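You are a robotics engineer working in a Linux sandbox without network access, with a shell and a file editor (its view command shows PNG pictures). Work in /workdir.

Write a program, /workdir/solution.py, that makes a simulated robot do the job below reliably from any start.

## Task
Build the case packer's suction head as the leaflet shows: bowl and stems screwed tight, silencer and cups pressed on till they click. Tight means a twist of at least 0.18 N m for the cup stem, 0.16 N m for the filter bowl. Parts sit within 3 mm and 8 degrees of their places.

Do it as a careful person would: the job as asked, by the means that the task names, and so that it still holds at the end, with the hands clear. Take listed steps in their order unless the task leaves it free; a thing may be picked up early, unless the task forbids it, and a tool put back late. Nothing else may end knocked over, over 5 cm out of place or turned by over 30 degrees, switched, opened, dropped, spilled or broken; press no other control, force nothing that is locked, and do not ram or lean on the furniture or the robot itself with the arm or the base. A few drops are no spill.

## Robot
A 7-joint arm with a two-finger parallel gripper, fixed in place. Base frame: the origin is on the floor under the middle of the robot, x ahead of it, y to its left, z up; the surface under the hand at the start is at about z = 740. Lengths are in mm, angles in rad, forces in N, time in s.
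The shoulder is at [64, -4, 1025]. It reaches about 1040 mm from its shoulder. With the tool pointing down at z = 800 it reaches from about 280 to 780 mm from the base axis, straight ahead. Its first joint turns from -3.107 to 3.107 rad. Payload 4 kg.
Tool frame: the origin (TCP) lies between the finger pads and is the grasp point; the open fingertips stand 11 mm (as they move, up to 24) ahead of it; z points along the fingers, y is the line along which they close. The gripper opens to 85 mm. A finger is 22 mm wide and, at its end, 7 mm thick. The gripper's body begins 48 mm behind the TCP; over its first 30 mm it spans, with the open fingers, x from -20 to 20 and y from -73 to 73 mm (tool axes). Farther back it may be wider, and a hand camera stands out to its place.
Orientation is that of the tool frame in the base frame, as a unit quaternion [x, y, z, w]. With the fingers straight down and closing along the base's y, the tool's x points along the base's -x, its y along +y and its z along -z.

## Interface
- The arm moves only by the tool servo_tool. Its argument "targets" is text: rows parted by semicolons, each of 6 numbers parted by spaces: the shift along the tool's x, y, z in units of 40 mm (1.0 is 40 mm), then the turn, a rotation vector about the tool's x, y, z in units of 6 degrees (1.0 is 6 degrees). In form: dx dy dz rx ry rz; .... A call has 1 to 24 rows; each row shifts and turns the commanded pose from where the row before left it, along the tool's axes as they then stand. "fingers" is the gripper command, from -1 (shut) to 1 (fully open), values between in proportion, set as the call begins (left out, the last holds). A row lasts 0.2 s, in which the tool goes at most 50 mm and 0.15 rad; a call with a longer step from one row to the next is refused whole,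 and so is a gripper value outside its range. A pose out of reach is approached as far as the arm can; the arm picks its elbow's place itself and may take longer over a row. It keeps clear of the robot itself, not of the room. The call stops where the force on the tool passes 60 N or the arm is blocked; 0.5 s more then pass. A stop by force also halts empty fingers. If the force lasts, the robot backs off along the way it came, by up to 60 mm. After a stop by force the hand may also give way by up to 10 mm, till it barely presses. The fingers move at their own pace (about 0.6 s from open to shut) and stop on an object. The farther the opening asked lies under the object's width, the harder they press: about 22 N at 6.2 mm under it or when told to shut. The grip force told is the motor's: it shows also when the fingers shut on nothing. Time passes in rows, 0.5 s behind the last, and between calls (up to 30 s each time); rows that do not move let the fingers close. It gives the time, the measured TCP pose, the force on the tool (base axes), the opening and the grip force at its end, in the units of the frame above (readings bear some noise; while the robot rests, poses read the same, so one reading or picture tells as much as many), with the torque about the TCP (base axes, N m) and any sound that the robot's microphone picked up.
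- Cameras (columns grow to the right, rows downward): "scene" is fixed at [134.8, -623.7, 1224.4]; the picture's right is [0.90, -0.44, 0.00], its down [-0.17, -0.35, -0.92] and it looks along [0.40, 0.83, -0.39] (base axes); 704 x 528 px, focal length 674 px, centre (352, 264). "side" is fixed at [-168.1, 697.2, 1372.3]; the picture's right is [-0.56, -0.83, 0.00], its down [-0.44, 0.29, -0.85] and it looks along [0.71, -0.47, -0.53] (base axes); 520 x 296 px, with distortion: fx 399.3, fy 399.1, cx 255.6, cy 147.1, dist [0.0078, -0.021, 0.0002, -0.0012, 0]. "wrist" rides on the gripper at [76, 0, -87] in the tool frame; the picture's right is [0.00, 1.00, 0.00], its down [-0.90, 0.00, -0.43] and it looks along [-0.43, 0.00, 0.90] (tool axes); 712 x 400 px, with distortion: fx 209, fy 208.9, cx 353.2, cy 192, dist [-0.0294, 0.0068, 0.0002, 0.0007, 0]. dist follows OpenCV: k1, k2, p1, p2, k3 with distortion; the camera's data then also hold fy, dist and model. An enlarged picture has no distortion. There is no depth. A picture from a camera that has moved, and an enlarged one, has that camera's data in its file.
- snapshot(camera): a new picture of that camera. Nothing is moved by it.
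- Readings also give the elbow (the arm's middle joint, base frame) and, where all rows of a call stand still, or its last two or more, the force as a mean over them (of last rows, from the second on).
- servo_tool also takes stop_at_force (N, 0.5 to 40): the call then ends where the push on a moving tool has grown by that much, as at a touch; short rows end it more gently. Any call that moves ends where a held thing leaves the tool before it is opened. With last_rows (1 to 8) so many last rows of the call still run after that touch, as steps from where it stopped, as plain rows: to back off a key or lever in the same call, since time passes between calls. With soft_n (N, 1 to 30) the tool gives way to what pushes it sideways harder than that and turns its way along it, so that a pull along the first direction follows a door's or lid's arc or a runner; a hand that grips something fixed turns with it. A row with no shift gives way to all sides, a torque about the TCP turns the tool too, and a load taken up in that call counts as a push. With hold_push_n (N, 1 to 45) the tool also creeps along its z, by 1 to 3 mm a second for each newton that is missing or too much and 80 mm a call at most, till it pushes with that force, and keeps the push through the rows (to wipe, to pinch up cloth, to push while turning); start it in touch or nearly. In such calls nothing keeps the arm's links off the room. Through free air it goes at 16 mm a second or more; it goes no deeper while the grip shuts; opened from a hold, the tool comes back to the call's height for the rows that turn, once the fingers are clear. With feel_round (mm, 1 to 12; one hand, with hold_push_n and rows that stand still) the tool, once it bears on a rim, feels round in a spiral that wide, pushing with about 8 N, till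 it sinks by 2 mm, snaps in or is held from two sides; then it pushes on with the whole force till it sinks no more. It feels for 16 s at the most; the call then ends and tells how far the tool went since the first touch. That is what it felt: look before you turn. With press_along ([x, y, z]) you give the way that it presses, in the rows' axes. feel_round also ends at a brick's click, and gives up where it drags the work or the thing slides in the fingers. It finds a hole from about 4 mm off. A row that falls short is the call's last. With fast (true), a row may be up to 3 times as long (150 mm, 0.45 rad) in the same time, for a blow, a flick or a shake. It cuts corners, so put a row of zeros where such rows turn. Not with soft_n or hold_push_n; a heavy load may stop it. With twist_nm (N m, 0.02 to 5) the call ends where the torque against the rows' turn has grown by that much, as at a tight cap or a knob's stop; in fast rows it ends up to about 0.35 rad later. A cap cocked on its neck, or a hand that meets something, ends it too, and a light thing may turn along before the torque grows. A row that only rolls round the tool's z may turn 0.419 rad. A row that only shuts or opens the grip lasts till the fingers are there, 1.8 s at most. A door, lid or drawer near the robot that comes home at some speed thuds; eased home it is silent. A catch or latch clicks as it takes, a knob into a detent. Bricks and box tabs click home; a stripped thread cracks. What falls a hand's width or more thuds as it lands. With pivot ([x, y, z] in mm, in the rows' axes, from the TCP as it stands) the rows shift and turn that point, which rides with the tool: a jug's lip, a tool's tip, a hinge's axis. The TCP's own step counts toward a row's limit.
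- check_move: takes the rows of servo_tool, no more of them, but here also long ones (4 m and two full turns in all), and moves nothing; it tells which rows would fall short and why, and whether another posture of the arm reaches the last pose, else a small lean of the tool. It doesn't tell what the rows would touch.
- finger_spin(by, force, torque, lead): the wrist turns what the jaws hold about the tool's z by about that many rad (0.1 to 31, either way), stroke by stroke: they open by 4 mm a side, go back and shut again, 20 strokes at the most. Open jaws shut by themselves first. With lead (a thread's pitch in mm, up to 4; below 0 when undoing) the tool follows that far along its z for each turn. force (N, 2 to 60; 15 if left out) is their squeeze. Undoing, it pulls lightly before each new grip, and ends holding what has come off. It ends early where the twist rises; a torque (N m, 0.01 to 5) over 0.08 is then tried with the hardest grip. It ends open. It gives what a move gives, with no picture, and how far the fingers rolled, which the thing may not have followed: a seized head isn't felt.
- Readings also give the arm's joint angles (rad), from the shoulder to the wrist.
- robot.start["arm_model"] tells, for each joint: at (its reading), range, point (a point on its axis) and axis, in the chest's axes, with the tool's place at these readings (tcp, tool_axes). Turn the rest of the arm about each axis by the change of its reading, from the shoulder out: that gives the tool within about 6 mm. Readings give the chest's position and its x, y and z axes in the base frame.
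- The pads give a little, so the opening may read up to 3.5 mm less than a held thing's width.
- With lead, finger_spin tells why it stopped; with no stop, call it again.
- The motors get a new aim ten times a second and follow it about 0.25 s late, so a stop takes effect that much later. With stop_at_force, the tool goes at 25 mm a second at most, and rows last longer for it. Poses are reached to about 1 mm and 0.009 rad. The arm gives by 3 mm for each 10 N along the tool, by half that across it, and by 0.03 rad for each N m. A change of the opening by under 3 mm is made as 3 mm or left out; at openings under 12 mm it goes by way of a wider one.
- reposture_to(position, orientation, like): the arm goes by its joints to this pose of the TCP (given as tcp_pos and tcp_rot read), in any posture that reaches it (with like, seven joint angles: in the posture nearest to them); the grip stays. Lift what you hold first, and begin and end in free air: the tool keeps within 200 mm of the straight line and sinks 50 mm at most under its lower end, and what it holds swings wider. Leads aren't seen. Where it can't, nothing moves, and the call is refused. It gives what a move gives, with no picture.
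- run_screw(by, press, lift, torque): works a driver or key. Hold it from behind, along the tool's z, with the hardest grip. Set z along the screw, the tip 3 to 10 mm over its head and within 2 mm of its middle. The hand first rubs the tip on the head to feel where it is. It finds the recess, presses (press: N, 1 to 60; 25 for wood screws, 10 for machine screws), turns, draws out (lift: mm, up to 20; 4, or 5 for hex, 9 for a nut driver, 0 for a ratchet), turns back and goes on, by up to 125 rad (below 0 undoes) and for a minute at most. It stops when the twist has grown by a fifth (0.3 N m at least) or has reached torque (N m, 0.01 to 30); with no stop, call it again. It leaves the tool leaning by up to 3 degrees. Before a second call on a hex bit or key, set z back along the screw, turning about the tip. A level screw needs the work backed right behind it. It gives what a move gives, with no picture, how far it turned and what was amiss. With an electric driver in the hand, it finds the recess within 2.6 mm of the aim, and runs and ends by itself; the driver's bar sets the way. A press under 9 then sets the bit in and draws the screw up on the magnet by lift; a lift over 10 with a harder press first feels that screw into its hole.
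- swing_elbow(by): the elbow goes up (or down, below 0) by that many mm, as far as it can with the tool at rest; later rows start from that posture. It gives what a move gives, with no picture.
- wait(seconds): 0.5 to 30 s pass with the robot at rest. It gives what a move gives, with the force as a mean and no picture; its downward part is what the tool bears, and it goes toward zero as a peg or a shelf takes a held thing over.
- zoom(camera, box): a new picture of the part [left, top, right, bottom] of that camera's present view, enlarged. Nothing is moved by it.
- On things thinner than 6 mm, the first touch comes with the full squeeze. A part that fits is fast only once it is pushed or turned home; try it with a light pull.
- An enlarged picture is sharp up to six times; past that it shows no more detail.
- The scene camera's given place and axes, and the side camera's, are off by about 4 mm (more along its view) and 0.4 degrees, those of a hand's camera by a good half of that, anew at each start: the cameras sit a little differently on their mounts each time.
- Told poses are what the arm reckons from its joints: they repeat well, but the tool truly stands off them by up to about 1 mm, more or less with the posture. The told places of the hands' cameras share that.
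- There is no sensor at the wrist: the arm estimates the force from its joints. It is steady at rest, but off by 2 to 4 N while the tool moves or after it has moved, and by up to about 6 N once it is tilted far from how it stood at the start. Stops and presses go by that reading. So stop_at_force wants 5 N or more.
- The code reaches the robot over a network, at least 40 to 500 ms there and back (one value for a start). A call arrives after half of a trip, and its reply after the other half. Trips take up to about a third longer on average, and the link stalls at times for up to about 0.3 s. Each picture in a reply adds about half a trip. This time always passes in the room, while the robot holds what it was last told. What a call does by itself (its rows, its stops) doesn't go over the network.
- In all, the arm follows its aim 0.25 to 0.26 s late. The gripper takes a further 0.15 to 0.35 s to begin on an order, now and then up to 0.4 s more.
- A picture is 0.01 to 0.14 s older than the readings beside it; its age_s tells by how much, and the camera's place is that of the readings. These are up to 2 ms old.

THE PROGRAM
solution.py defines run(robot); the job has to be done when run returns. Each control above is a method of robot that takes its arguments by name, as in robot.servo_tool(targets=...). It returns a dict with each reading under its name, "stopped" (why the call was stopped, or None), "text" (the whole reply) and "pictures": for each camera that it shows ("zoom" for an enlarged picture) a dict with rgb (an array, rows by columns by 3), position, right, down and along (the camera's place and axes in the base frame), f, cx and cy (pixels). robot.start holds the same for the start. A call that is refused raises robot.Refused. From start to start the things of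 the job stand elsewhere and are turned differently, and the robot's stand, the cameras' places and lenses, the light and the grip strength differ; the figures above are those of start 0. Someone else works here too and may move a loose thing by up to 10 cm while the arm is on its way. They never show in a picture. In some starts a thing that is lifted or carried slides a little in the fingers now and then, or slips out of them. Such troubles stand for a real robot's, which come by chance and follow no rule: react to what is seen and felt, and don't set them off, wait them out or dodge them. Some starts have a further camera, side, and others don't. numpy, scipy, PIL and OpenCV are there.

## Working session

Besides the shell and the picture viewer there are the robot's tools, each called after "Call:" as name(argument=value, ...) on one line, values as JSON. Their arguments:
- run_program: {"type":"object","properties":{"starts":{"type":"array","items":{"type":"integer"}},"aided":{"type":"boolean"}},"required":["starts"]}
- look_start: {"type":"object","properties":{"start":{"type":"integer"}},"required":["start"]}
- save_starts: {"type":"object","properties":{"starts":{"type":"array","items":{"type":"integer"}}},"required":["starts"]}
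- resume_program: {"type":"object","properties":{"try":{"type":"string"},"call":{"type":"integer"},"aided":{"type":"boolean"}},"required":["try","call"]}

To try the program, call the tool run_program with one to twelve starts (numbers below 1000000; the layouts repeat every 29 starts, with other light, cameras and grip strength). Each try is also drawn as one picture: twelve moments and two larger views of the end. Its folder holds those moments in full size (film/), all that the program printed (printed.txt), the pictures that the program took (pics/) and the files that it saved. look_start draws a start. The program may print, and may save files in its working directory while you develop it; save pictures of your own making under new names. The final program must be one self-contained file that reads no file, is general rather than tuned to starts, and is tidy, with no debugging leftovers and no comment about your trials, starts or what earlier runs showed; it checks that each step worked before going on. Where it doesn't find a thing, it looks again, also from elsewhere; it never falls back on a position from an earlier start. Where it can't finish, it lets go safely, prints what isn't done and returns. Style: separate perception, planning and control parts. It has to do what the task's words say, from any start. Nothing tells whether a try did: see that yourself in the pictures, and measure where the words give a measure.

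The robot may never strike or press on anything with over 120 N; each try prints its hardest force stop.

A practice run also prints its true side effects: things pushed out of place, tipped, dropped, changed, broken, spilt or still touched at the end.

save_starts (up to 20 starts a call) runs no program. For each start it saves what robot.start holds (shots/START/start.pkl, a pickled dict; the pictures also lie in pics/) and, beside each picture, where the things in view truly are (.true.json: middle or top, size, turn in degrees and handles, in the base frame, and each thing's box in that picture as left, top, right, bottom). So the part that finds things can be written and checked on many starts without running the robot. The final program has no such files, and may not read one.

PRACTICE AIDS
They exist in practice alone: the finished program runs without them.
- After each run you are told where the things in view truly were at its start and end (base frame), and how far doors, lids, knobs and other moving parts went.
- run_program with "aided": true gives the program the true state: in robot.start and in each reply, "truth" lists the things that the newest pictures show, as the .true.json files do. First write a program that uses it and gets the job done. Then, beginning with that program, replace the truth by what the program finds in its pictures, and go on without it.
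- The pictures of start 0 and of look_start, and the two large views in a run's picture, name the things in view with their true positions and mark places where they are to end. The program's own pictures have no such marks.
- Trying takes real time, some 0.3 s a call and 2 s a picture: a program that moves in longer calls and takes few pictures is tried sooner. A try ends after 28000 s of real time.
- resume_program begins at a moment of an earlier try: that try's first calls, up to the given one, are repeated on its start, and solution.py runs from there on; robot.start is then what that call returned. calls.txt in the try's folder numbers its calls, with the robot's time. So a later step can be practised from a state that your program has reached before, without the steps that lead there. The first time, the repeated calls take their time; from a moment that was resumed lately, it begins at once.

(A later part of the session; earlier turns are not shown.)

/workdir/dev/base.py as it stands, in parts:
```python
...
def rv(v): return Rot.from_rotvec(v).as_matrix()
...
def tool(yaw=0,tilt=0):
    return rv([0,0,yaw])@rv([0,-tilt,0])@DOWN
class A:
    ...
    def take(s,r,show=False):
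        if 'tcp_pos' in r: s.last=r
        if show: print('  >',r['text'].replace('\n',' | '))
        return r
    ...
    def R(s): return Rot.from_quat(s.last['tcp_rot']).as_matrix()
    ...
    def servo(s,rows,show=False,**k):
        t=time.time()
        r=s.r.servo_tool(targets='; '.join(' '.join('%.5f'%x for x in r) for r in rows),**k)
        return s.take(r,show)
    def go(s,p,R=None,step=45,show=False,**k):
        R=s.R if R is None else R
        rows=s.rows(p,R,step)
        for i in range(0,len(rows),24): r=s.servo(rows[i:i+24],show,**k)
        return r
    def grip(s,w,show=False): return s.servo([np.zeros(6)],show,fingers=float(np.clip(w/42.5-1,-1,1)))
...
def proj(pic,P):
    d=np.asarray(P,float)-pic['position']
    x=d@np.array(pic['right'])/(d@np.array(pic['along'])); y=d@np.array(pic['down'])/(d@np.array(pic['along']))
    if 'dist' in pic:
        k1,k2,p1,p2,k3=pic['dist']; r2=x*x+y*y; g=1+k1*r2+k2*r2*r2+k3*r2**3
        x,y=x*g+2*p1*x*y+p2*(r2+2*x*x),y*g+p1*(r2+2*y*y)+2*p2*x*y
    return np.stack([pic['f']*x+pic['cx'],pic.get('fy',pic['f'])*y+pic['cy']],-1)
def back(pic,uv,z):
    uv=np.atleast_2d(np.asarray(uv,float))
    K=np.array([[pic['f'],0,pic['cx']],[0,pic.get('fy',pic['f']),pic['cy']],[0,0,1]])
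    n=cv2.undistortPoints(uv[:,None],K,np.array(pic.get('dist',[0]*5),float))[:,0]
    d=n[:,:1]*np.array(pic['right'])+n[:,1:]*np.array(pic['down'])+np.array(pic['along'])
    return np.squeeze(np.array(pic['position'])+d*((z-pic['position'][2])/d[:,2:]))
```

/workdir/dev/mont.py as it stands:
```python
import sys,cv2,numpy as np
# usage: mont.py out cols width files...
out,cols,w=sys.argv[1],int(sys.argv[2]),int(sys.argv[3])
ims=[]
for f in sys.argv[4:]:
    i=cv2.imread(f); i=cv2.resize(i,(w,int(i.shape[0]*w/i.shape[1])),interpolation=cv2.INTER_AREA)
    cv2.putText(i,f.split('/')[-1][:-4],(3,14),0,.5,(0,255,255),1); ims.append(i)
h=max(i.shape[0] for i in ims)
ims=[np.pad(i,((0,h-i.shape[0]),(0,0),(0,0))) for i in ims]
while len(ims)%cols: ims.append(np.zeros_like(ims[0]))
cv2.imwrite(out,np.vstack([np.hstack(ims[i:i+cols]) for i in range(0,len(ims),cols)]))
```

View /tmp/a.png

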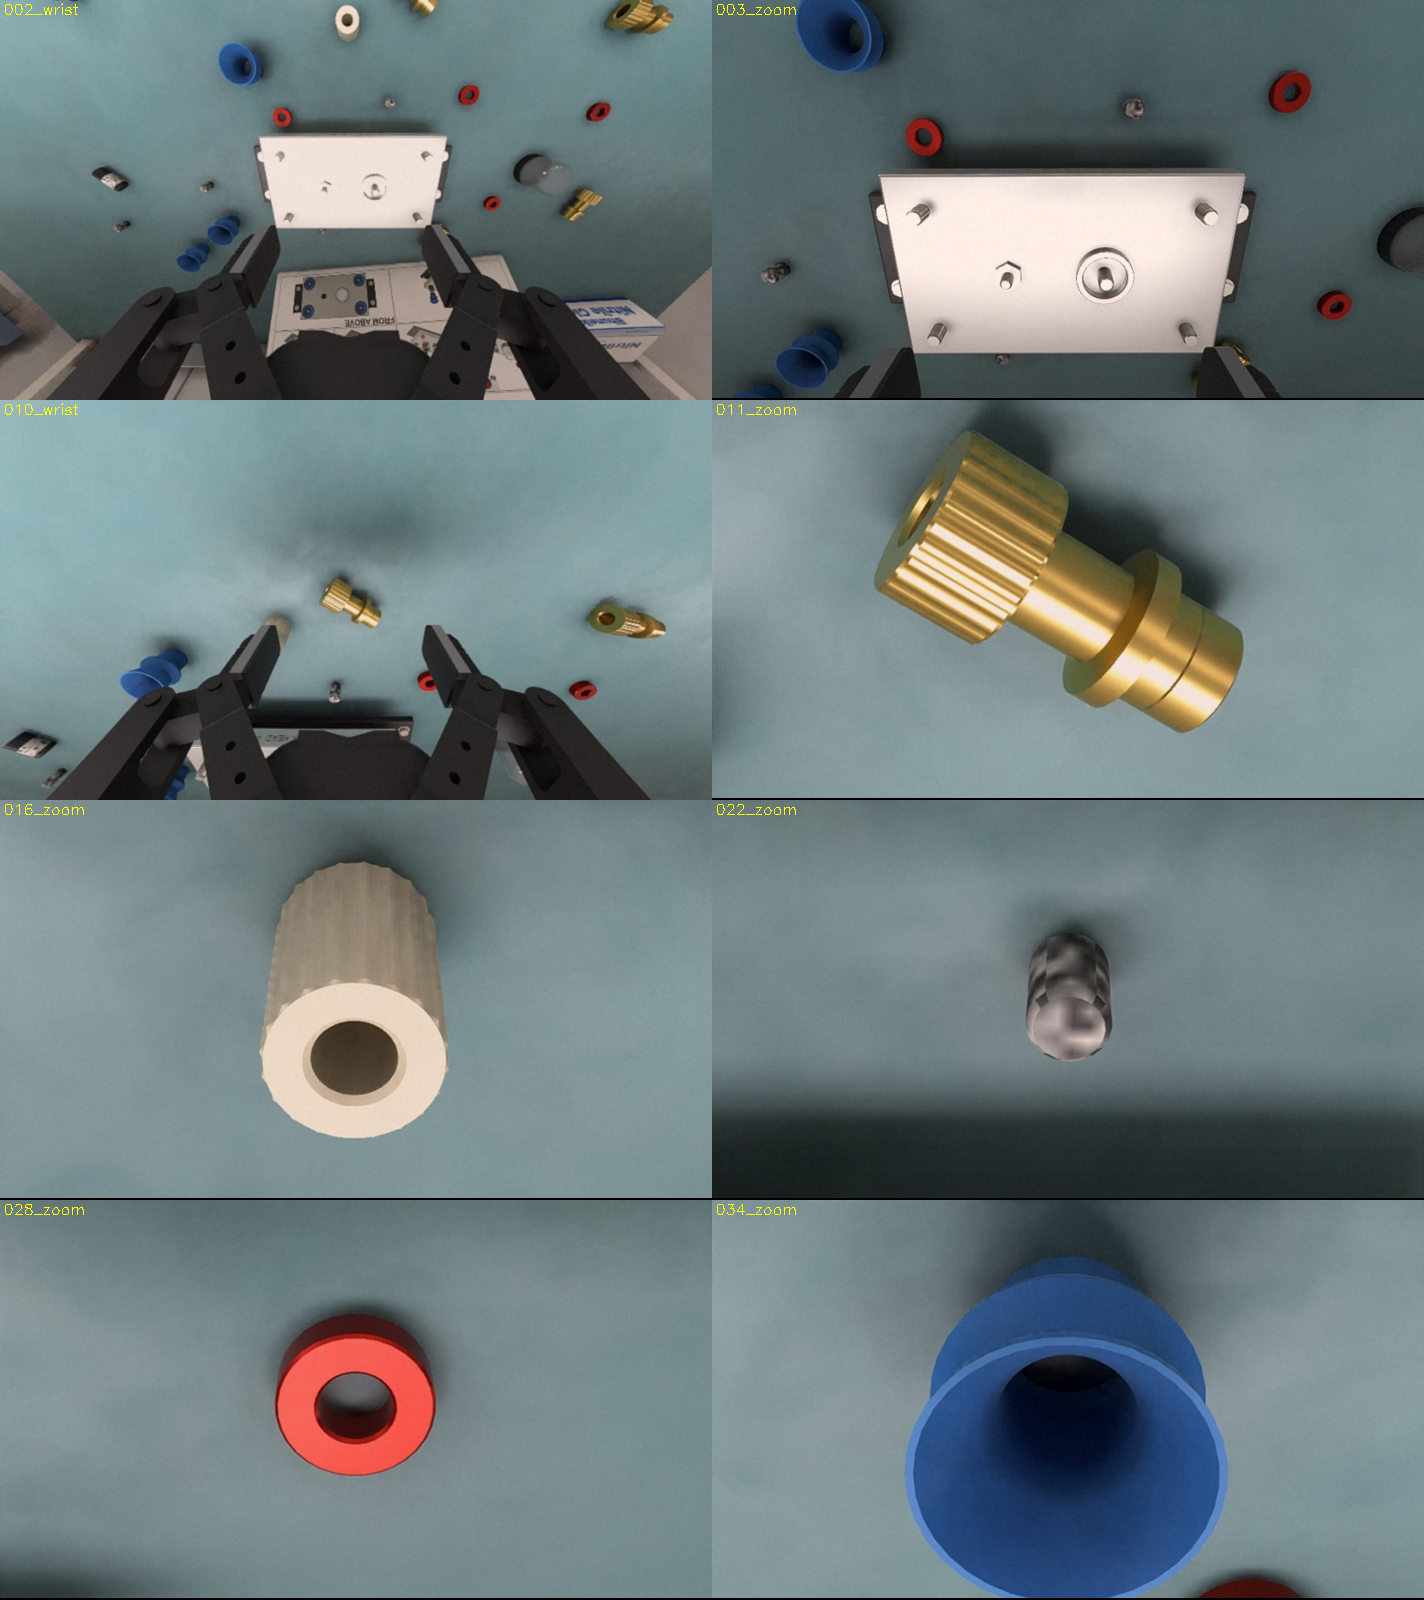

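View /tmp/b.png

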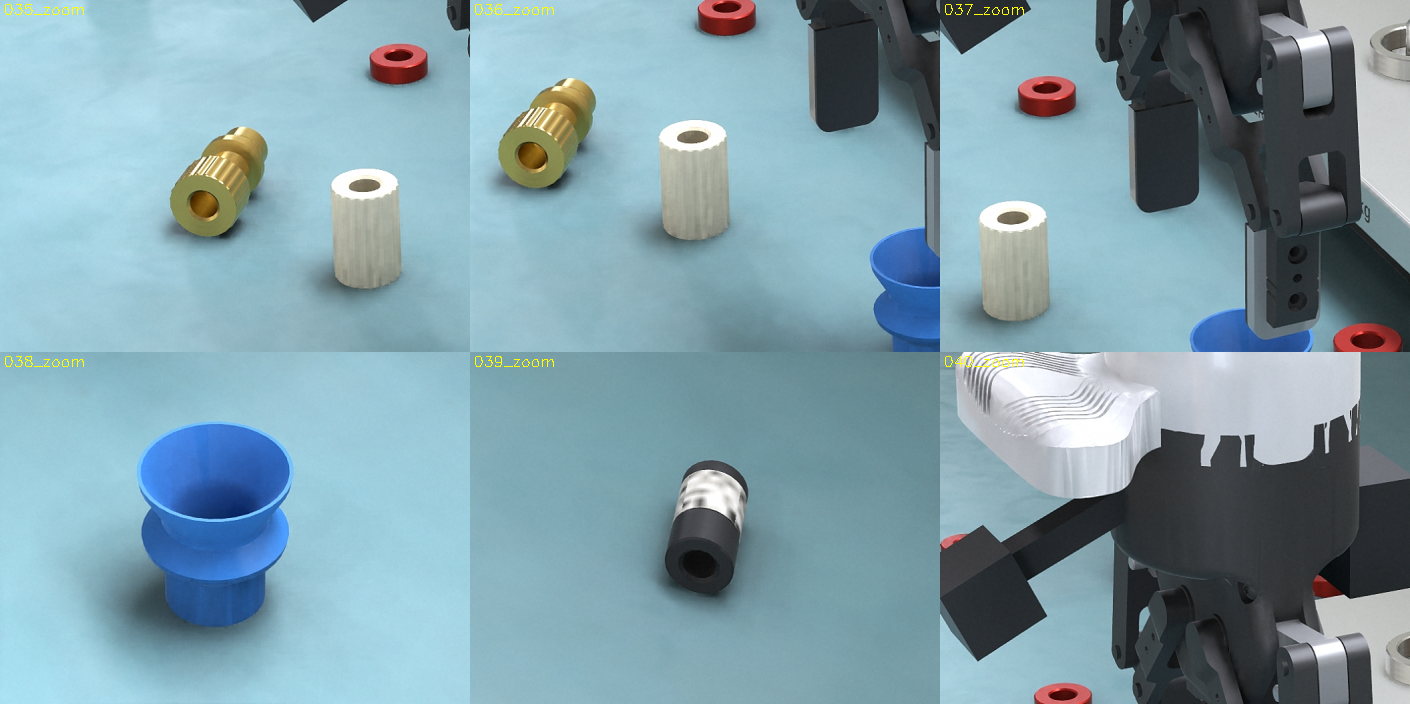

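```bash
cd /workdir
cat >> dev/base.py <<'E'
def Ry(a): return rv([0,a,0])
def Rz(a): return rv([0,0,a])
def ik(p,R,near=None):
    W=np.array(p,float)-309.5*R[:,2]-[60,0,1024.6]; d=np.linalg.norm(W); L1,L2=420.8,314.4
    if d>L1+L2: return None
    q1=np.arctan2(W[1],W[0]); q4=np.arccos((d*d-L1*L1-L2*L2)/(2*L1*L2))
    q2=np.arctan2(np.hypot(W[0],W[1]),W[2])-np.arctan2(L2*np.sin(q4),L1+L2*np.cos(q4))
    M=(Rz(q1)@Ry(q2+q4)).T@R@Rz(np.pi)
    a=np.arctan2(M[1,2],M[0,2]); b=np.arccos(np.clip(M[2,2],-1,1)); c=np.arctan2(M[2,1],-M[2,0])
    wrap=lambda x:(x+np.pi)%(2*np.pi)-np.pi
    S=[np.array([q1,q2,0,q4,-a,b,-c]),np.array([q1,q2,0,q4,wrap(-a+np.pi),-b,wrap(-c+np.pi)])]
    return min(S,key=lambda q:abs(q[4]))
def rep(a,p,R,show=False):
    q=ik(p,R); t=time.time(); c=a.last['clock']
    r=a.take(a.r.reposture_to(position=[float(x) for x in p],orientation=Rot.from_matrix(R).as_quat().tolist(),like=np.clip(q,-3.05,3.05).tolist()))
    if show: print('rep',np.round(q,2),r['joint angles'],np.round(a.p-p,1),np.round(Rot.from_matrix(a.R@R.T).as_rotvec(),4),'t',round(r['clock']-c,1),round(time.time()-t,1),r['stopped'])
    return r
def zoom(a,box,name=None,cam='wrist'):
    pic=a.r.zoom(camera=cam,box=box)['pictures']['zoom']
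    a.log.append((name,dict(pic),a.p,a.R,a.last['grip_width'],a.last['joint angles'])); return pic
def snap(a,name=None,cam='wrist'):
    pic=a.snap(cam); a.log.append((name,dict(pic),a.p,a.R,a.last['grip_width'],a.last['joint angles'])); return pic
def dump(a): pickle.dump(a.log,open('log.pkl','wb'))
def brief(r): return ' '.join(f"{k}={r[k]}" for k in r if k not in('text','pictures','elbow','chest position','chest axes','joint angles',"joints allow a turn about the tool's z of") and r[k] is not None)
E
cat > dev/e2.py <<'E'
def run(robot):
    a=A(robot)
    C=np.array([622,195,0.])
    for z in (900,):
      for yaw in (0,0.8,1.57,2.4,3.14,4.0,4.7,5.5):
        rep(a,C+[0,0,z],tool(yaw),True); a.take(robot.wait(seconds=0.5))
        zoom(a,[150,20,560,250],'plate')
    rep(a,C+[0,0,850],tool(0),True); zoom(a,[120,0,600,270],'plate')
    zoom(a,[320,130,440,197],'plate6')
    for s in ([578,110,840],[578,280,840],[622,175,840],[622,225,840]):
        a.go(s,tool(0)); zoom(a,[294,150,412,216],'plate6')
    rep(a,[450,-250,900],tool(0),True)
    for w in (85,60,40,24,12,0):
        a.grip(w); zoom(a,[235,160,471,293],'fingers')
    snap(a,'closed')
    for w in (0,24,40,60,85):
        a.grip(w); a.go([450,-250,775],tool(0))
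        r=a.servo([[0,0,.05,0,0,0]]*16,stop_at_force=6); print(w,brief(r))
        r=a.take(robot.wait(seconds=0.5)); print('   ',brief(r))
        a.go([450,-250,780],tool(0))
    a.go([450,-250,900],tool(0))
    rep(a,[450,-250,900],tool(1.0,0.6),True)
    rep(a,[450,-250,900],tool(-.5+np.pi,-1.0),True)
    rep(a,[600,-100,900],tool(1.57),True)
    dump(a)
E
cat dev/base.py dev/e2.py > solution.py
```

```text
(no output)
```

Call:
run_program(starts=[0])

```text
start 0: the program crashed; ended at 126 s after 77 calls; force stops 0; side effects: none; picture: runs/004_start0/film.png
truly, at the start (base frame, mm): spacer ring middle [504.0, 530.0, 744.0], turned 94.0 degrees; dust strainer middle [684.0, -193.0, 749.0], turned 37.0 degrees; spacer ring middle [644.0, 424.0, 744.0], turned -30.0 degrees; dust strainer middle [495.0, 246.0, 749.0], turned 87.0 degrees; spacer ring middle [485.0, 349.0, 744.0], turned 152.0 degrees; dust strainer middle [611.0, -22.0, 749.0], turned 66.0 degrees; spacer ring middle [512.0, 106.0, 744.0], turned 154.0 degrees; filter element middle [416.0, 195.0, 758.0], turned 39.0 degrees; cup stem middle [704.0, 335.0, 752.0], turned 56.0 degrees; suction cup middle [375.0, -112.0, 759.0], turned 160.0 degrees; cup stem middle [644.0, 561.0, 752.0], turned 69.0 degrees; suction cup middle [680.0, -5.0, 759.0], turned 104.0 degrees; cup stem middle [385.0, 266.0, 752.0], turned 145.0 degrees; suction cup middle [454.0, 76.0, 759.0], turned 177.0 degrees; cup stem middle [407.0, 518.0, 752.0], turned 166.0 degrees; suction cup middle [739.0, -75.0, 759.0], turned -21.0 degrees
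truly, at the end (base frame, mm): spacer ring middle [504.0, 530.0, 744.0], turned 94.0 degrees; dust strainer middle [684.0, -193.0, 749.0], turned 37.0 degrees; spacer ring middle [644.0, 424.0, 744.0], turned -30.0 degrees; dust strainer middle [495.0, 246.0, 749.0], turned 87.0 degrees; spacer ring middle [485.0, 349.0, 744.0], turned 152.0 degrees; dust strainer middle [611.0, -22.0, 749.0], turned 66.0 degrees; spacer ring middle [512.0, 106.0, 744.0], turned 154.0 degrees; filter element middle [416.0, 195.0, 758.0], turned 39.0 degrees; cup stem middle [704.0, 335.0, 752.0], turned 56.0 degrees; suction cup middle [375.0, -112.0, 759.0], turned 160.0 degrees; cup stem middle [644.0, 561.0, 752.0], turned 69.0 degrees; suction cup middle [680.0, -5.0, 759.0], turned 104.0 degrees; cup stem middle [385.0, 266.0, 752.0], turned 145.0 degrees; suction cup middle [454.0, 76.0, 759.0], turned 177.0 degrees; cup stem middle [407.0, 518.0, 752.0], turned 166.0 degrees; suction cup middle [739.0, -75.0, 759.0], turned -21.0 degrees
ped in row 11: the force on the tool changed by as much as was asked; the commanded pose now lies on the row's line, as far along as the tool got clock=108.6 tcp_pos=[451.0, -250.5, 759.3] tcp_rot=[-0.002, 1.0, 0.0, 0.001] contact_force=[-0.1, 0.7, 0.4] wrist_torque=[-0.03, -0.01, -0.11] grip_width=60.0 grasp_force=0.2 stopped in row 11=the force on the tool changed by as much as was asked; the commanded pose now lies on the row's line, as far along as the tool got
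    clock=109.7 tcp_pos=[451.0, -250.5, 759.3] tcp_rot=[-0.002, 1.0, 0.0, 0.001] contact_force=[-0.1, 0.5, 0.1] mean force=[-0.13, 0.66, 0.12] wrist_torque=[0.0, -0.02, -0.11] grip_width=60.0 grasp_force=0.3
85 stopped=stopped in row 15: the force on the tool changed by as much as was asked; the commanded pose now lies on the row's line, as far along as the tool got clock=116.5 tcp_pos=[449.6, -250.0, 751.0] tcp_rot=[-0.002, 1.0, 0.001, -0.002] contact_force=[-0.3, -0.2, 0.4] wrist_torque=[0.04, 0.2, 0.01] grip_width=85.2 grasp_force=0.4 stopped in row 15=the force on the tool changed by as much as was asked; the commanded pose now lies on the row's line, as far along as the tool got
    clock=117.6 tcp_pos=[449.7, -250.2, 751.0] tcp_rot=[-0.002, 1.0, 0.001, -0.002] contact_force=[-0.6, -0.3, 0.1] mean force=[-0.54, -0.34, 0.22] wrist_torque=[0.04, 0.17, 0.0] grip_width=85.2 grasp_force=0.4
rep [-0.93  0.65  0.    1.62 -0.61  1.18 -0.88] [-0.935, 0.653, 0.0, 1.628, -0.613, 1.173, -0.874] [-0.2  0.1 -1. ] [-0.0024 -0.0023 -0.0016] t 5.5 4.9 None
Traceback (most recent call last):
  File "solution.py", line 100, in run
    rep(a,[450,-250,900],tool(-.5+np.pi,-1.0),True)
    ~~~^^^^^^^^^^^^^^^^^^^^^^^^^^^^^^^^^^^^^^^^^^^^
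  File "solution.py", line 68, in rep
    r=a.take(a.r.reposture_to(position=[float(x) for x in p],orientation=Rot.from_matrix(R).as_quat().tolist(),like=np.clip(q,-3.05,3.05).tolist()))
             ~~~~~~~~~~~~~~~~^^^^^^^^^^^^^^^^^^^^^^^^^^^^^^^^^^^^^^^^^^^^^^^^^^^^^^^^^^^^^^^^^^^^^^^^^^^^^^^^^^^^^^^^^^^^^^^^^^^^^^^^^^^^^^^^^^^^^^
Refused: it found no way there; nothing moved
```

```bash
cd /workdir; d=$(ls -d runs/* | tail -1); ls $d; cat $d/printed.txt | cut -c1-300 | head -40
```

```text
calls.txt
film
film.png
pics
printed.txt
solution.py
rep [ 0.33  0.79  0.    1.13 -0.    1.21  2.81] [0.302, 0.799, -0.058, 1.127, 0.04, 1.22, 2.787] [ 0.3 -0.9  0.4] [0.002 0.004 0.   ] t 2.5 2.2 None
rep [ 0.33  0.79  0.    1.13 -0.    1.21 -2.68] [0.349, 0.794, 0.035, 1.134, -0.026, 1.213, -2.653] [ 0.   0.4 -0.1] [0.     0.     0.0037] t 16.7 13.8 None
rep [ 0.33  0.79  0.    1.13 -0.    1.21 -1.91] [0.34, 0.796, 0.016, 1.131, -0.012, 1.216, -1.897] [-0.1  0.2  0.2] [-0.0014  0.0014 -0.0006] t 3.2 1.7 None
rep [ 0.33  0.79  0.    1.13 -0.    1.21 -1.08] [0.333, 0.798, 0.005, 1.129, -0.003, 1.216, -1.073] [ 0.1 -0.3  0. ] [-0.0011  0.0026 -0.0038] t 3.3 2.6 None
rep [ 0.33  0.79  0.    1.13 -0.    1.21 -0.34] [0.328, 0.796, -0.01, 1.133, 0.012, 1.215, -0.34] [-0.1 -0.1  0.1] [-0.004   0.     -0.0004] t 3.3 1.9 None
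rep [ 0.33  0.79  0.    1.13 -0.    1.21  0.52] [0.326, 0.796, -0.012, 1.131, 0.012, 1.216, 0.52] [ 0.  -0.3  0.1] [-0.0027  0.001  -0.    ] t 3.5 2.2 None
rep [ 0.33  0.79  0.    1.13 -0.    1.21  1.22] [0.33, 0.794, -0.009, 1.133, 0.01, 1.213, 1.22] [0.1 0.2 0.2] [-0.0043 -0.0014  0.0011] t 3.1 2.0 None
rep [ 0.33  0.79  0.    1.13 -0.    1.21  2.02] [0.325, 0.794, -0.012, 1.134, 0.01, 1.211, 2.021] [ 0.1 -0.2  0.4] [ 0.0018 -0.0008 -0.0009] t 3.3 2.6 None
rep [ 0.33  0.85  0.    1.2  -0.    1.1   2.81] [0.328, 0.848, -0.003, 1.196, 0.0, 1.1, 2.808] [-0.1 -0.4  0.1] [ 0.002  0.004 -0.004] t 3.3 2.7 None
rep [-0.57  0.51  0.    1.67 -0.    0.95 -2.57] [-0.527, 0.511, 0.068, 1.677, -0.04, 0.953, -2.529] [ 0.  -0.1  0.2] [-0.002 -0.002  0.002] t 16.0 13.6 None
0 stopped=stopped in row 8: the force on the tool changed by as much as was asked; the commanded pose now lies on the row's line, as far along as the tool got clock=88.7 tcp_pos=[450.0, -250.1, 764.3] tcp_rot=[0.003, 1.0, 0.001, -0.002] contact_force=[-1.1, 0.1, 1.3] wrist_torque=[0.08, -0.03, -0.16
    clock=89.9 tcp_pos=[450.1, -250.1, 764.3] tcp_rot=[0.003, 1.0, 0.001, -0.002] contact_force=[-0.9, 0.1, 1.0] mean force=[-1.01, 0.1, 1.08] wrist_torque=[0.08, -0.02, -0.16] grip_width=0.0 grasp_force=16.7
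24 stopped=stopped in row 8: the force on the tool changed by as much as was asked; the commanded pose now lies on the row's line, as far along as the tool got clock=95.3 tcp_pos=[449.4, -249.5, 764.2] tcp_rot=[0.003, 1.0, 0.001, -0.002] contact_force=[0.1, 0.5, 0.9] wrist_torque=[-0.12, 0.18, 0.02]
    clock=96.4 tcp_pos=[449.5, -249.6, 764.2] tcp_rot=[0.003, 1.0, 0.001, -0.002] contact_force=[0.1, 0.6, 0.4] mean force=[0.15, 0.51, 0.51] wrist_torque=[-0.14, 0.15, 0.02] grip_width=24.0 grasp_force=0.0
40 stopped=stopped in row 9: the force on the tool changed by as much as was asked; the commanded pose now lies on the row's line, as far along as the tool got clock=101.7 tcp_pos=[449.2, -249.8, 762.6] tcp_rot=[-0.002, 1.0, 0.001, -0.002] contact_force=[-0.2, 0.7, 0.7] wrist_torque=[-0.13, 0.15, -0
    clock=102.8 tcp_pos=[449.3, -249.8, 762.6] tcp_rot=[-0.002, 1.0, 0.001, -0.002] contact_force=[0.1, 0.6, 0.3] mean force=[0.04, 0.67, 0.34] wrist_torque=[-0.13, 0.14, -0.01] grip_width=40.0 grasp_force=0.1
60 stopped=stopped in row 11: the force on the tool changed by as much as was asked; the commanded pose now lies on the row's line, as far along as the tool got clock=108.6 tcp_pos=[451.0, -250.5, 759.3] tcp_rot=[-0.002, 1.0, 0.0, 0.001] contact_force=[-0.1, 0.7, 0.4] wrist_torque=[-0.03, -0.01, -0.
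    clock=109.7 tcp_pos=[451.0, -250.5, 759.3] tcp_rot=[-0.002, 1.0, 0.0, 0.001] contact_force=[-0.1, 0.5, 0.1] mean force=[-0.13, 0.66, 0.12] wrist_torque=[0.0, -0.02, -0.11] grip_width=60.0 grasp_force=0.3
85 stopped=stopped in row 15: the force on the tool changed by as much as was asked; the commanded pose now lies on the row's line, as far along as the tool got clock=116.5 tcp_pos=[449.6, -250.0, 751.0] tcp_rot=[-0.002, 1.0, 0.001, -0.002] contact_force=[-0.3, -0.2, 0.4] wrist_torque=[0.04, 0.2, 0.
    clock=117.6 tcp_pos=[449.7, -250.2, 751.0] tcp_rot=[-0.002, 1.0, 0.001, -0.002] contact_force=[-0.6, -0.3, 0.1] mean force=[-0.54, -0.34, 0.22] wrist_torque=[0.04, 0.17, 0.0] grip_width=85.2 grasp_force=0.4
rep [-0.93  0.65  0.    1.62 -0.61  1.18 -0.88] [-0.935, 0.653, 0.0, 1.628, -0.613, 1.173, -0.874] [-0.2  0.1 -1. ] [-0.0024 -0.0023 -0.0016] t 5.5 4.9 None
Traceback (most recent call last):
  File "solution.py", line 100, in run
    rep(a,[450,-250,900],tool(-.5+np.pi,-1.0),True)
    ~~~^^^^^^^^^^^^^^^^^^^^^^^^^^^^^^^^^^^^^^^^^^^^
  File "solution.py", line 68, in rep
    r=a.take(a.r.reposture_to(position=[float(x) for x in p],orientation=Rot.from_matrix(R).as_quat().tolist(),like=np.clip(q,-3.05,3.05).tolist()))
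             ~~~~~~~~~~~~~~~~^^^^^^^^^^^^^^^^^^^^^^^^^^^^^^^^^^^^^^^^^^^^^^^^^^^^^^^^^^^^^^^^^^^^^^^^^^^^^^^^^^^^^^^^^^^^^^^^^^^^^^^^^^^^^^^^^^^^^^
Refused: it found no way there; nothing moved
```

```bash
cd /workdir
p=runs/004_start0/pics; ls $p | grep png | tr '\n' ' '; f=($(ls $p/*zoom.png)); python3 dev/mont.py /tmp/a.png 2 712 ${f[8]} ${f[9]} ${f[10]} ${f[12]} ${f[13]} ${f[16]} ${f[17]} $(ls $p/*wrist.png | tail -1)
```

```text
000_scene.png 000_side.png 000_wrist.png 003_zoom.png 007_zoom.png 011_zoom.png 014_zoom.png 018_zoom.png 022_zoom.png 025_zoom.png 029_zoom.png 031_zoom.png 032_zoom.png 035_zoom.png 037_zoom.png 039_zoom.png 042_zoom.png 046_zoom.png 048_zoom.png 050_zoom.png 053_zoom.png 055_zoom.png 057_zoom.png 058_wrist.png 
```

View /tmp/a.png

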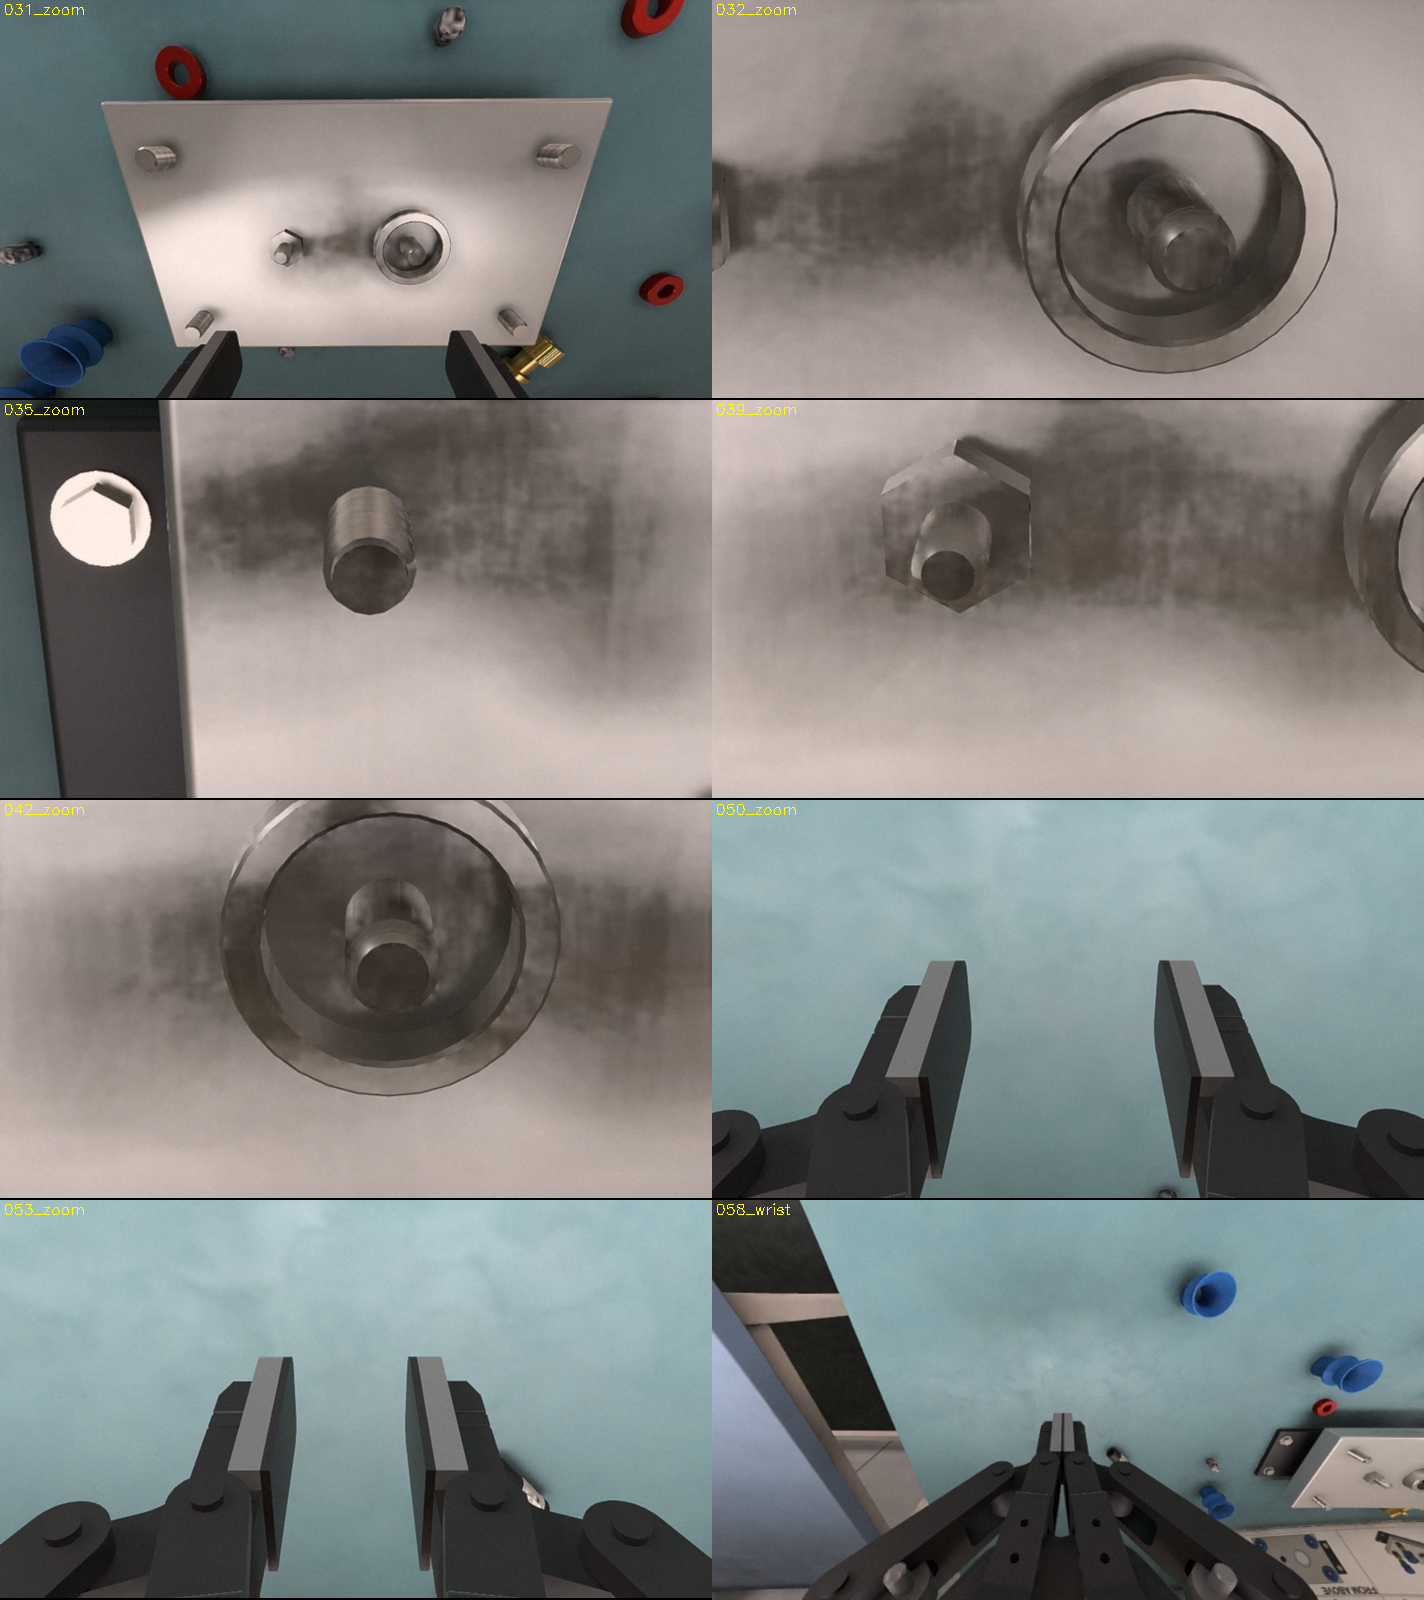

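```bash
cd /workdir; cat > dev/off.py <<'E'
import json,glob,cv2,numpy as np,pickle
from scipy.spatial.transform import Rotation as Rot
from scipy.optimize import least_squares
from scipy.ndimage import map_coordinates
from base import *
np.set_printoptions(precision=2,suppress=True,linewidth=170)
def load(f):
    p=json.load(open(f[:-4]+'.json')); p['rgb']=cv2.imread(f)[:,:,::-1].copy()
    for k in('position','right','down','along'): p[k]=np.array(p[k],float)
    p['name']=f; return p
def tri(obs):
    A=np.zeros((3,3)); b=np.zeros(3)
    for p,uv in obs:
        d=back(p,uv,700)-p['position']; d/=np.linalg.norm(d); M=np.eye(3)-np.outer(d,d); A+=M; b+=M@p['position']
    return np.linalg.solve(A,b)
def edges(img,uv,n,reach):
    s=np.arange(-reach-1,reach+1.01,.5)
    P=uv[:,None]+s[None,:,None]*n[:,None]
    t=np.stack([-n[:,1],n[:,0]],1)[:,None]
    prof=sum(cv2.remap(img,(P+k*t)[...,0].astype('f4'),(P+k*t)[...,1].astype('f4'),cv2.INTER_LINEAR,borderMode=cv2.BORDER_REPLICATE) for k in(-1,0,1))/3
    g=np.linalg.norm(prof[:,2:]-prof[:,:-2],axis=2); s=s[1:-1]
    i=np.argmax((g*np.exp(-.5*(s/reach)**2))[:,1:-1],1)+1; k=np.arange(len(i))
    a,b,c=g[k,i-1],g[k,i],g[k,i+1]
    off=s[i]+.5*np.clip(.5*(a-c)/np.minimum(a-2*b+c,-1e-6),-1,1)
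    return off,b
E
cat > dev/m1.py <<'E'
from off import *
w=load('../runs/004_start0/pics/031_zoom.png'); s=load('../runs/002_start0/pics/007_zoom.png')
for n,a,b in [('c near -y',(102,102),(333,350)),('c near +y',(612,99),(67,112)),('c far -y',(178,345),(660,279)),('c far+y',(538,345),(357,60)),
 ('stud n-',(148,158),(358,265)),('stud n+',(568,156),(142,83)),('stud f-',(193,331),(574,218)),('stud f+',(520,328),(336,48)),('nip',(281,257),(395,181)),('post',(415,257),(312,118)),('collar',(414,249),(311,143))]:
    print(n,tri([(w,a),(s,b)]))
for i in range(1):
  sc=load('../shots/0/pics/000_scene.png'); sd=load('../shots/0/pics/000_side.png')
  for n,a,b in [('tl',(450,99),(93,65)),('tr',(639,140),(225,48)),('bl',(388,243),(128,175)),('br',(546,323),(256,133))]: print(n,tri([(sc,a),(sd,b)]))
  print(back(sc,[(388,243),(546,323),(627,295),(79,214),(180,527),(370,201),(395,207)],740))
for f in sorted(glob.glob('../runs/004_start0/pics/*zoom.png'))[:3]: print(json.load(open(f[:-4]+'.json')))
E
cd dev; python3 m1.py
```

```text
c near -y [528.14  90.64 786.76]
c near +y [527.77 312.51 784.83]
c far -y [657.24  90.71 785.31]
c far+y [659.2  314.36 784.51]
stud n- [549.83 113.98 802.99]
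stud n+ [549.67 288.   802.82]
stud f- [634.99 113.4  803.45]
stud f+ [633.52 286.41 804.4 ]
nip [592.66 164.81 804.71]
post [592.67 227.72 804.6 ]
collar [592.94 229.44 793.38]
tl [ 894.16  494.16 1004.52]
tr [940.67  76.37 984.53]
bl [763.32 491.63 727.6 ]
br [789.31  59.75 729.36]
[[ 738.56  453.15  740.  ]
 [ 793.93   58.05  740.  ]
 [ 979.37   75.57  740.  ]
 [ 210.82  904.63  740.  ]
 [ 202.74 -109.74  740.  ]
 [ 829.84  706.09  740.  ]
 [ 860.54  642.05  740.  ]]
{'position': [545.9, 194.8, 986.2], 'right': [0.0007, 1.0, 0.001], 'down': [0.9038, -0.0011, 0.4278], 'along': [0.4278, 0.0006, -0.9038], 'f': 350.1, 'cx': 353.7, 'cy': 297.9, 'age_s': 0.036}
{'position': [568.7, 141.7, 985.9], 'right': [-0.7192, 0.6948, -0.0017], 'down': [0.6266, 0.6497, 0.4304], 'along': [0.3002, 0.3085, -0.9026], 'f': 350.1, 'cx': 353.7, 'cy': 297.9, 'age_s': 0.045}
{'position': [621.2, 120.4, 986.4], 'right': [-1.0, 0.0037, 0.0004], 'down': [0.0034, 0.9031, 0.4295], 'along': [0.0012, 0.4295, -0.9031], 'f': 350.1, 'cx': 353.7, 'cy': 297.9, 'age_s': 0.039}
```

```bash
cd /workdir/dev; cat > m2.py <<'E'
from off import *
import sys
pics=[load(f) for f in sorted(glob.glob('../runs/004_start0/pics/*zoom.png'))[:14]]
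for p in pics: p['img']=cv2.GaussianBlur(np.sqrt(p['rgb'].astype('f4')),(0,0),.8)
M=dict(L=111,W=65,sx=87,sy=42,sh=18,sr=4.2,cx=27,ch=8,co=18,ci=14.3,nx=-37,nh=20,nr=2.6,ph=20,pr=3.8,x=593,y=201.5,z=785,yaw=np.pi/2*100,ex=0,ey=0,ez=0,rx=0,ry=0,rz=0)
K=list(M); x=np.array([M[k] for k in K],float)
th=np.linspace(0,2*np.pi,24,endpoint=False); circ=np.c_[np.cos(th),np.sin(th),0*th]; tang=np.c_[-np.sin(th),np.cos(th),0*th]
def model(m):
    P=[];T=[];G=[]
    u=np.linspace(-.93,.93,30)
    for s in(-1,1):
        P+=[np.c_[u*m['L'],0*u+s*m['W'],0*u],np.c_[0*u+s*m['L'],u*m['W'],0*u]]; T+=[np.tile([1,0,0],(30,1)),np.tile([0,1,0],(30,1))]; G+=[0]*60
    for c,r,g in [((a*m['sx'],b*m['sy'],m['sh']),m['sr'],1) for a in(-1,1) for b in(-1,1)]+[((m['cx'],0,m['ch']),m['co'],2),((m['cx'],0,m['ch']),m['ci'],2),((m['nx'],0,m['nh']),m['nr'],3),((m['cx'],0,m['ph']),m['pr'],3)]:
        P.append(c+r*circ); T.append(tang); G+=[g]*24
    R=Rz(m['yaw']/100)
    return np.vstack(P)@R.T+[m['x'],m['y'],m['z']],np.vstack(T)@R.T,np.array(G)
def cam(p,m,d):
    C=np.stack([p['right'],p['down'],p['along']],1); C2=C@rv(np.array([m['rx'],m['ry'],m['rz']])/1000)
    return dict(p,position=p['position']+C@[m['ex'],m['ey'],m['ez']]+d,right=C2[:,0],down=C2[:,1],along=C2[:,2])
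x=np.r_[x,np.zeros(3*len(pics))]
for it,reach in enumerate((12,8,5,3,3,2,2)):
    m=dict(zip(K,x)); P,T,G=model(m); O=[]
    for j,p in enumerate(pics):
        c=cam(p,m,x[len(K)+3*j:][:3]); uv=proj(c,P); t=proj(c,P+.1*T)-uv; t/=np.linalg.norm(t,axis=1)[:,None]; n=np.c_[-t[:,1],t[:,0]]
        off,st=edges(p['img'],uv,n,reach*(2 if j>8 else 1)); ok=(uv>8).all(1)&(uv<[704,390]).all(1)&(st>.15)
        if it<2: ok&=(G==0)|(it==1)
        if j>8: ok&=(G>0)&(it>2)
        O.append((ok,(uv+off[:,None]*n)[ok],n[ok]))
    def res(x):
        m=dict(zip(K,x)); P,_,_=model(m)
        return np.concatenate([((proj(cam(p,m,x[len(K)+3*j:][:3]),P[o[0]])-o[1])*o[2]).sum(1) for j,(p,o) in enumerate(zip(pics,O))]+[x[len(K):]/.4,(x[:len(K)]-x0[:len(K)])*.05])
    x0=x.copy(); r=least_squares(res,x,loss='soft_l1',f_scale=.4); x=r.x
    print(reach,np.median(abs(r.fun)))
m=dict(zip(K,x)); print({k:round(float(v),2) for k,v in m.items()}); print(x[len(K):].reshape(-1,3).T)
P,T,G=model(m); ims=[]
for j in (0,8,10,13):
    im=pics[j]['rgb'][:,:,::-1].copy()
    for u in proj(cam(pics[j],m,x[len(K)+3*j:][:3]),P): 
        if abs(u).max()<2000: cv2.circle(im,tuple((u*16).astype(int).tolist()),12,(0,0,255),-1,cv2.LINE_AA,4)
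    ims.append(im[:396])
cv2.imwrite('/tmp/a.png',np.vstack([np.hstack(ims[:2]),np.hstack(ims[2:])]))
E
python3 m2.py
```

```text
12 0.17294292744750656
8 0.7168222361998873
5 0.5317408966459105
3 0.49002548025922416
3 0.4690077254132212
2 0.4244723376511636
2 0.41329541184403235
{'L': 111.56, 'W': 65.52, 'sx': 87.79, 'sy': 43.05, 'sh': 17.92, 'sr': 3.98, 'cx': 27.75, 'ch': 0.62, 'co': 17.36, 'ci': 14.75, 'nx': -36.11, 'nh': 19.89, 'nr': 2.98, 'ph': 19.34, 'pr': 3.96, 'x': 593.95, 'y': 201.28, 'z': 787.48, 'yaw': 157.35, 'ex': 1.24, 'ey': 0.2, 'ez': -2.02, 'rx': 0.33, 'ry': 1.84, 'rz': -0.02}
[[ 0.28  0.08  0.05 -0.09 -0.05  0.12  0.2   0.24  0.22 -0.57 -0.25 -0.29 -0.15 -0.09]
 [ 0.36 -0.02  0.03  0.07  0.14  0.   -0.15  0.01 -0.03 -0.6   0.07 -0.04  0.01 -0.1 ]
 [ 0.04 -0.05  0.09  0.04 -0.22 -0.2   0.41 -0.06 -0.    1.11 -0.05 -0.13  0.33 -0.13]]
```

View /tmp/a.png

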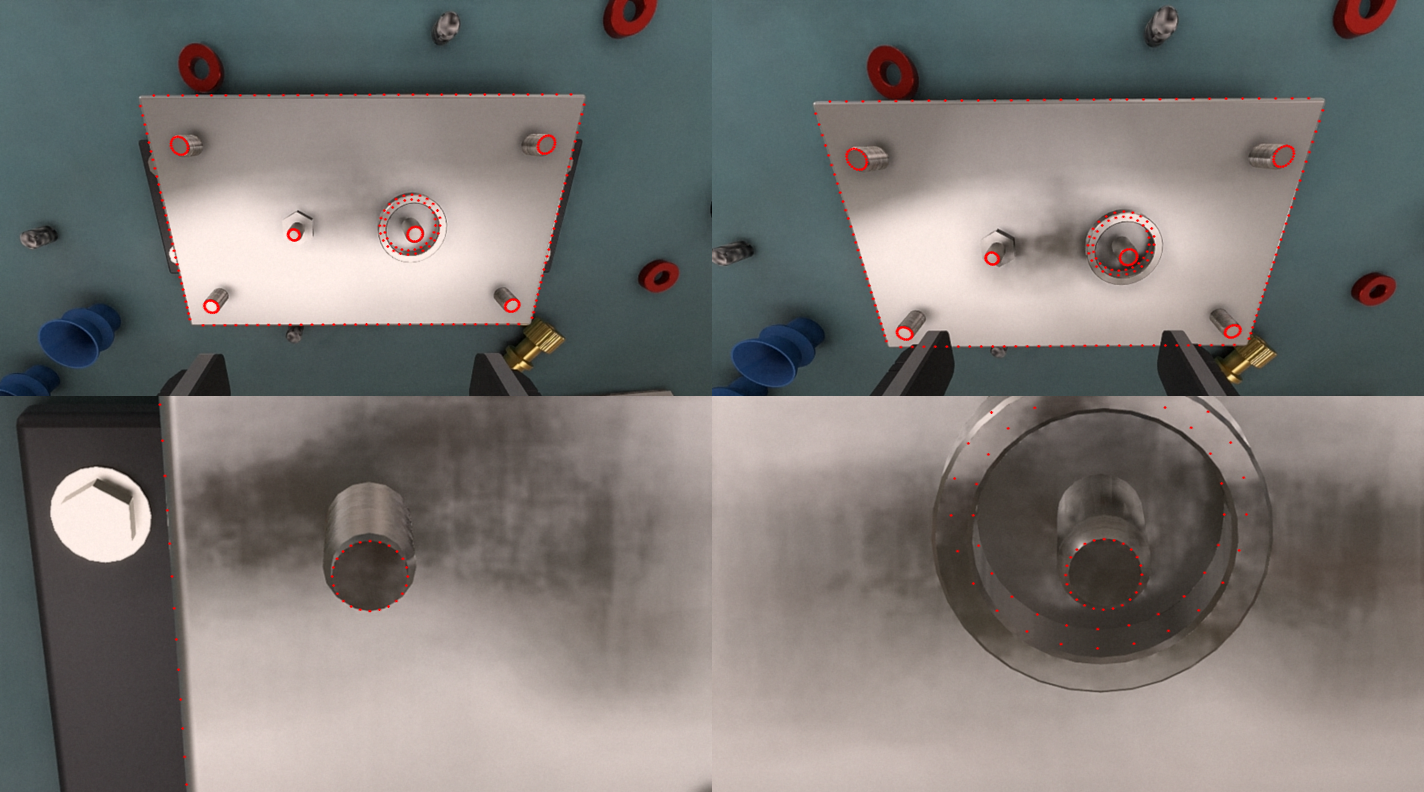

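```bash
cd /workdir/dev
cat > m3.py <<'E'
from off import *
s=load('../runs/003_start0/pics/039_zoom.png'); w=load('../runs/003_start0/pics/002_wrist.png'); s0=load('../shots/0/pics/000_scene.png')
print(back(s,[(344,316),(366,208)],750)); print(back(s,[(344,316),(366,208)],750)-back(s0,[(339,477)],740)+[375,-112,740])
print(back(w,[(98,173),(122,186),(532,172)],750), back(w,[(282,117),(469,95),(492,203),(598,111)],746))
cv2.imwrite('/tmp/a.png',cv2.resize(np.hstack([w['rgb'][150:210,80:140,::-1],w['rgb'][140:200,505:575,::-1]]),None,fx=8,fy=8,interpolation=cv2.INTER_CUBIC))
E
python3 m3.py
```

```text
[[ 578.57 -182.73  750.  ]
 [ 602.93 -160.3   750.  ]]
[[ 584.98 -181.64  750.  ]
 [ 609.33 -159.2   750.  ]]
[[ 588.24 -182.04  750.  ]
 [ 609.56 -155.4   750.  ]
 [ 587.05  463.13  750.  ]] [[512.02 106.28 746.  ]
 [485.07 347.16 746.  ]
 [641.03 421.08 746.  ]
 [502.45 524.45 746.  ]]
```

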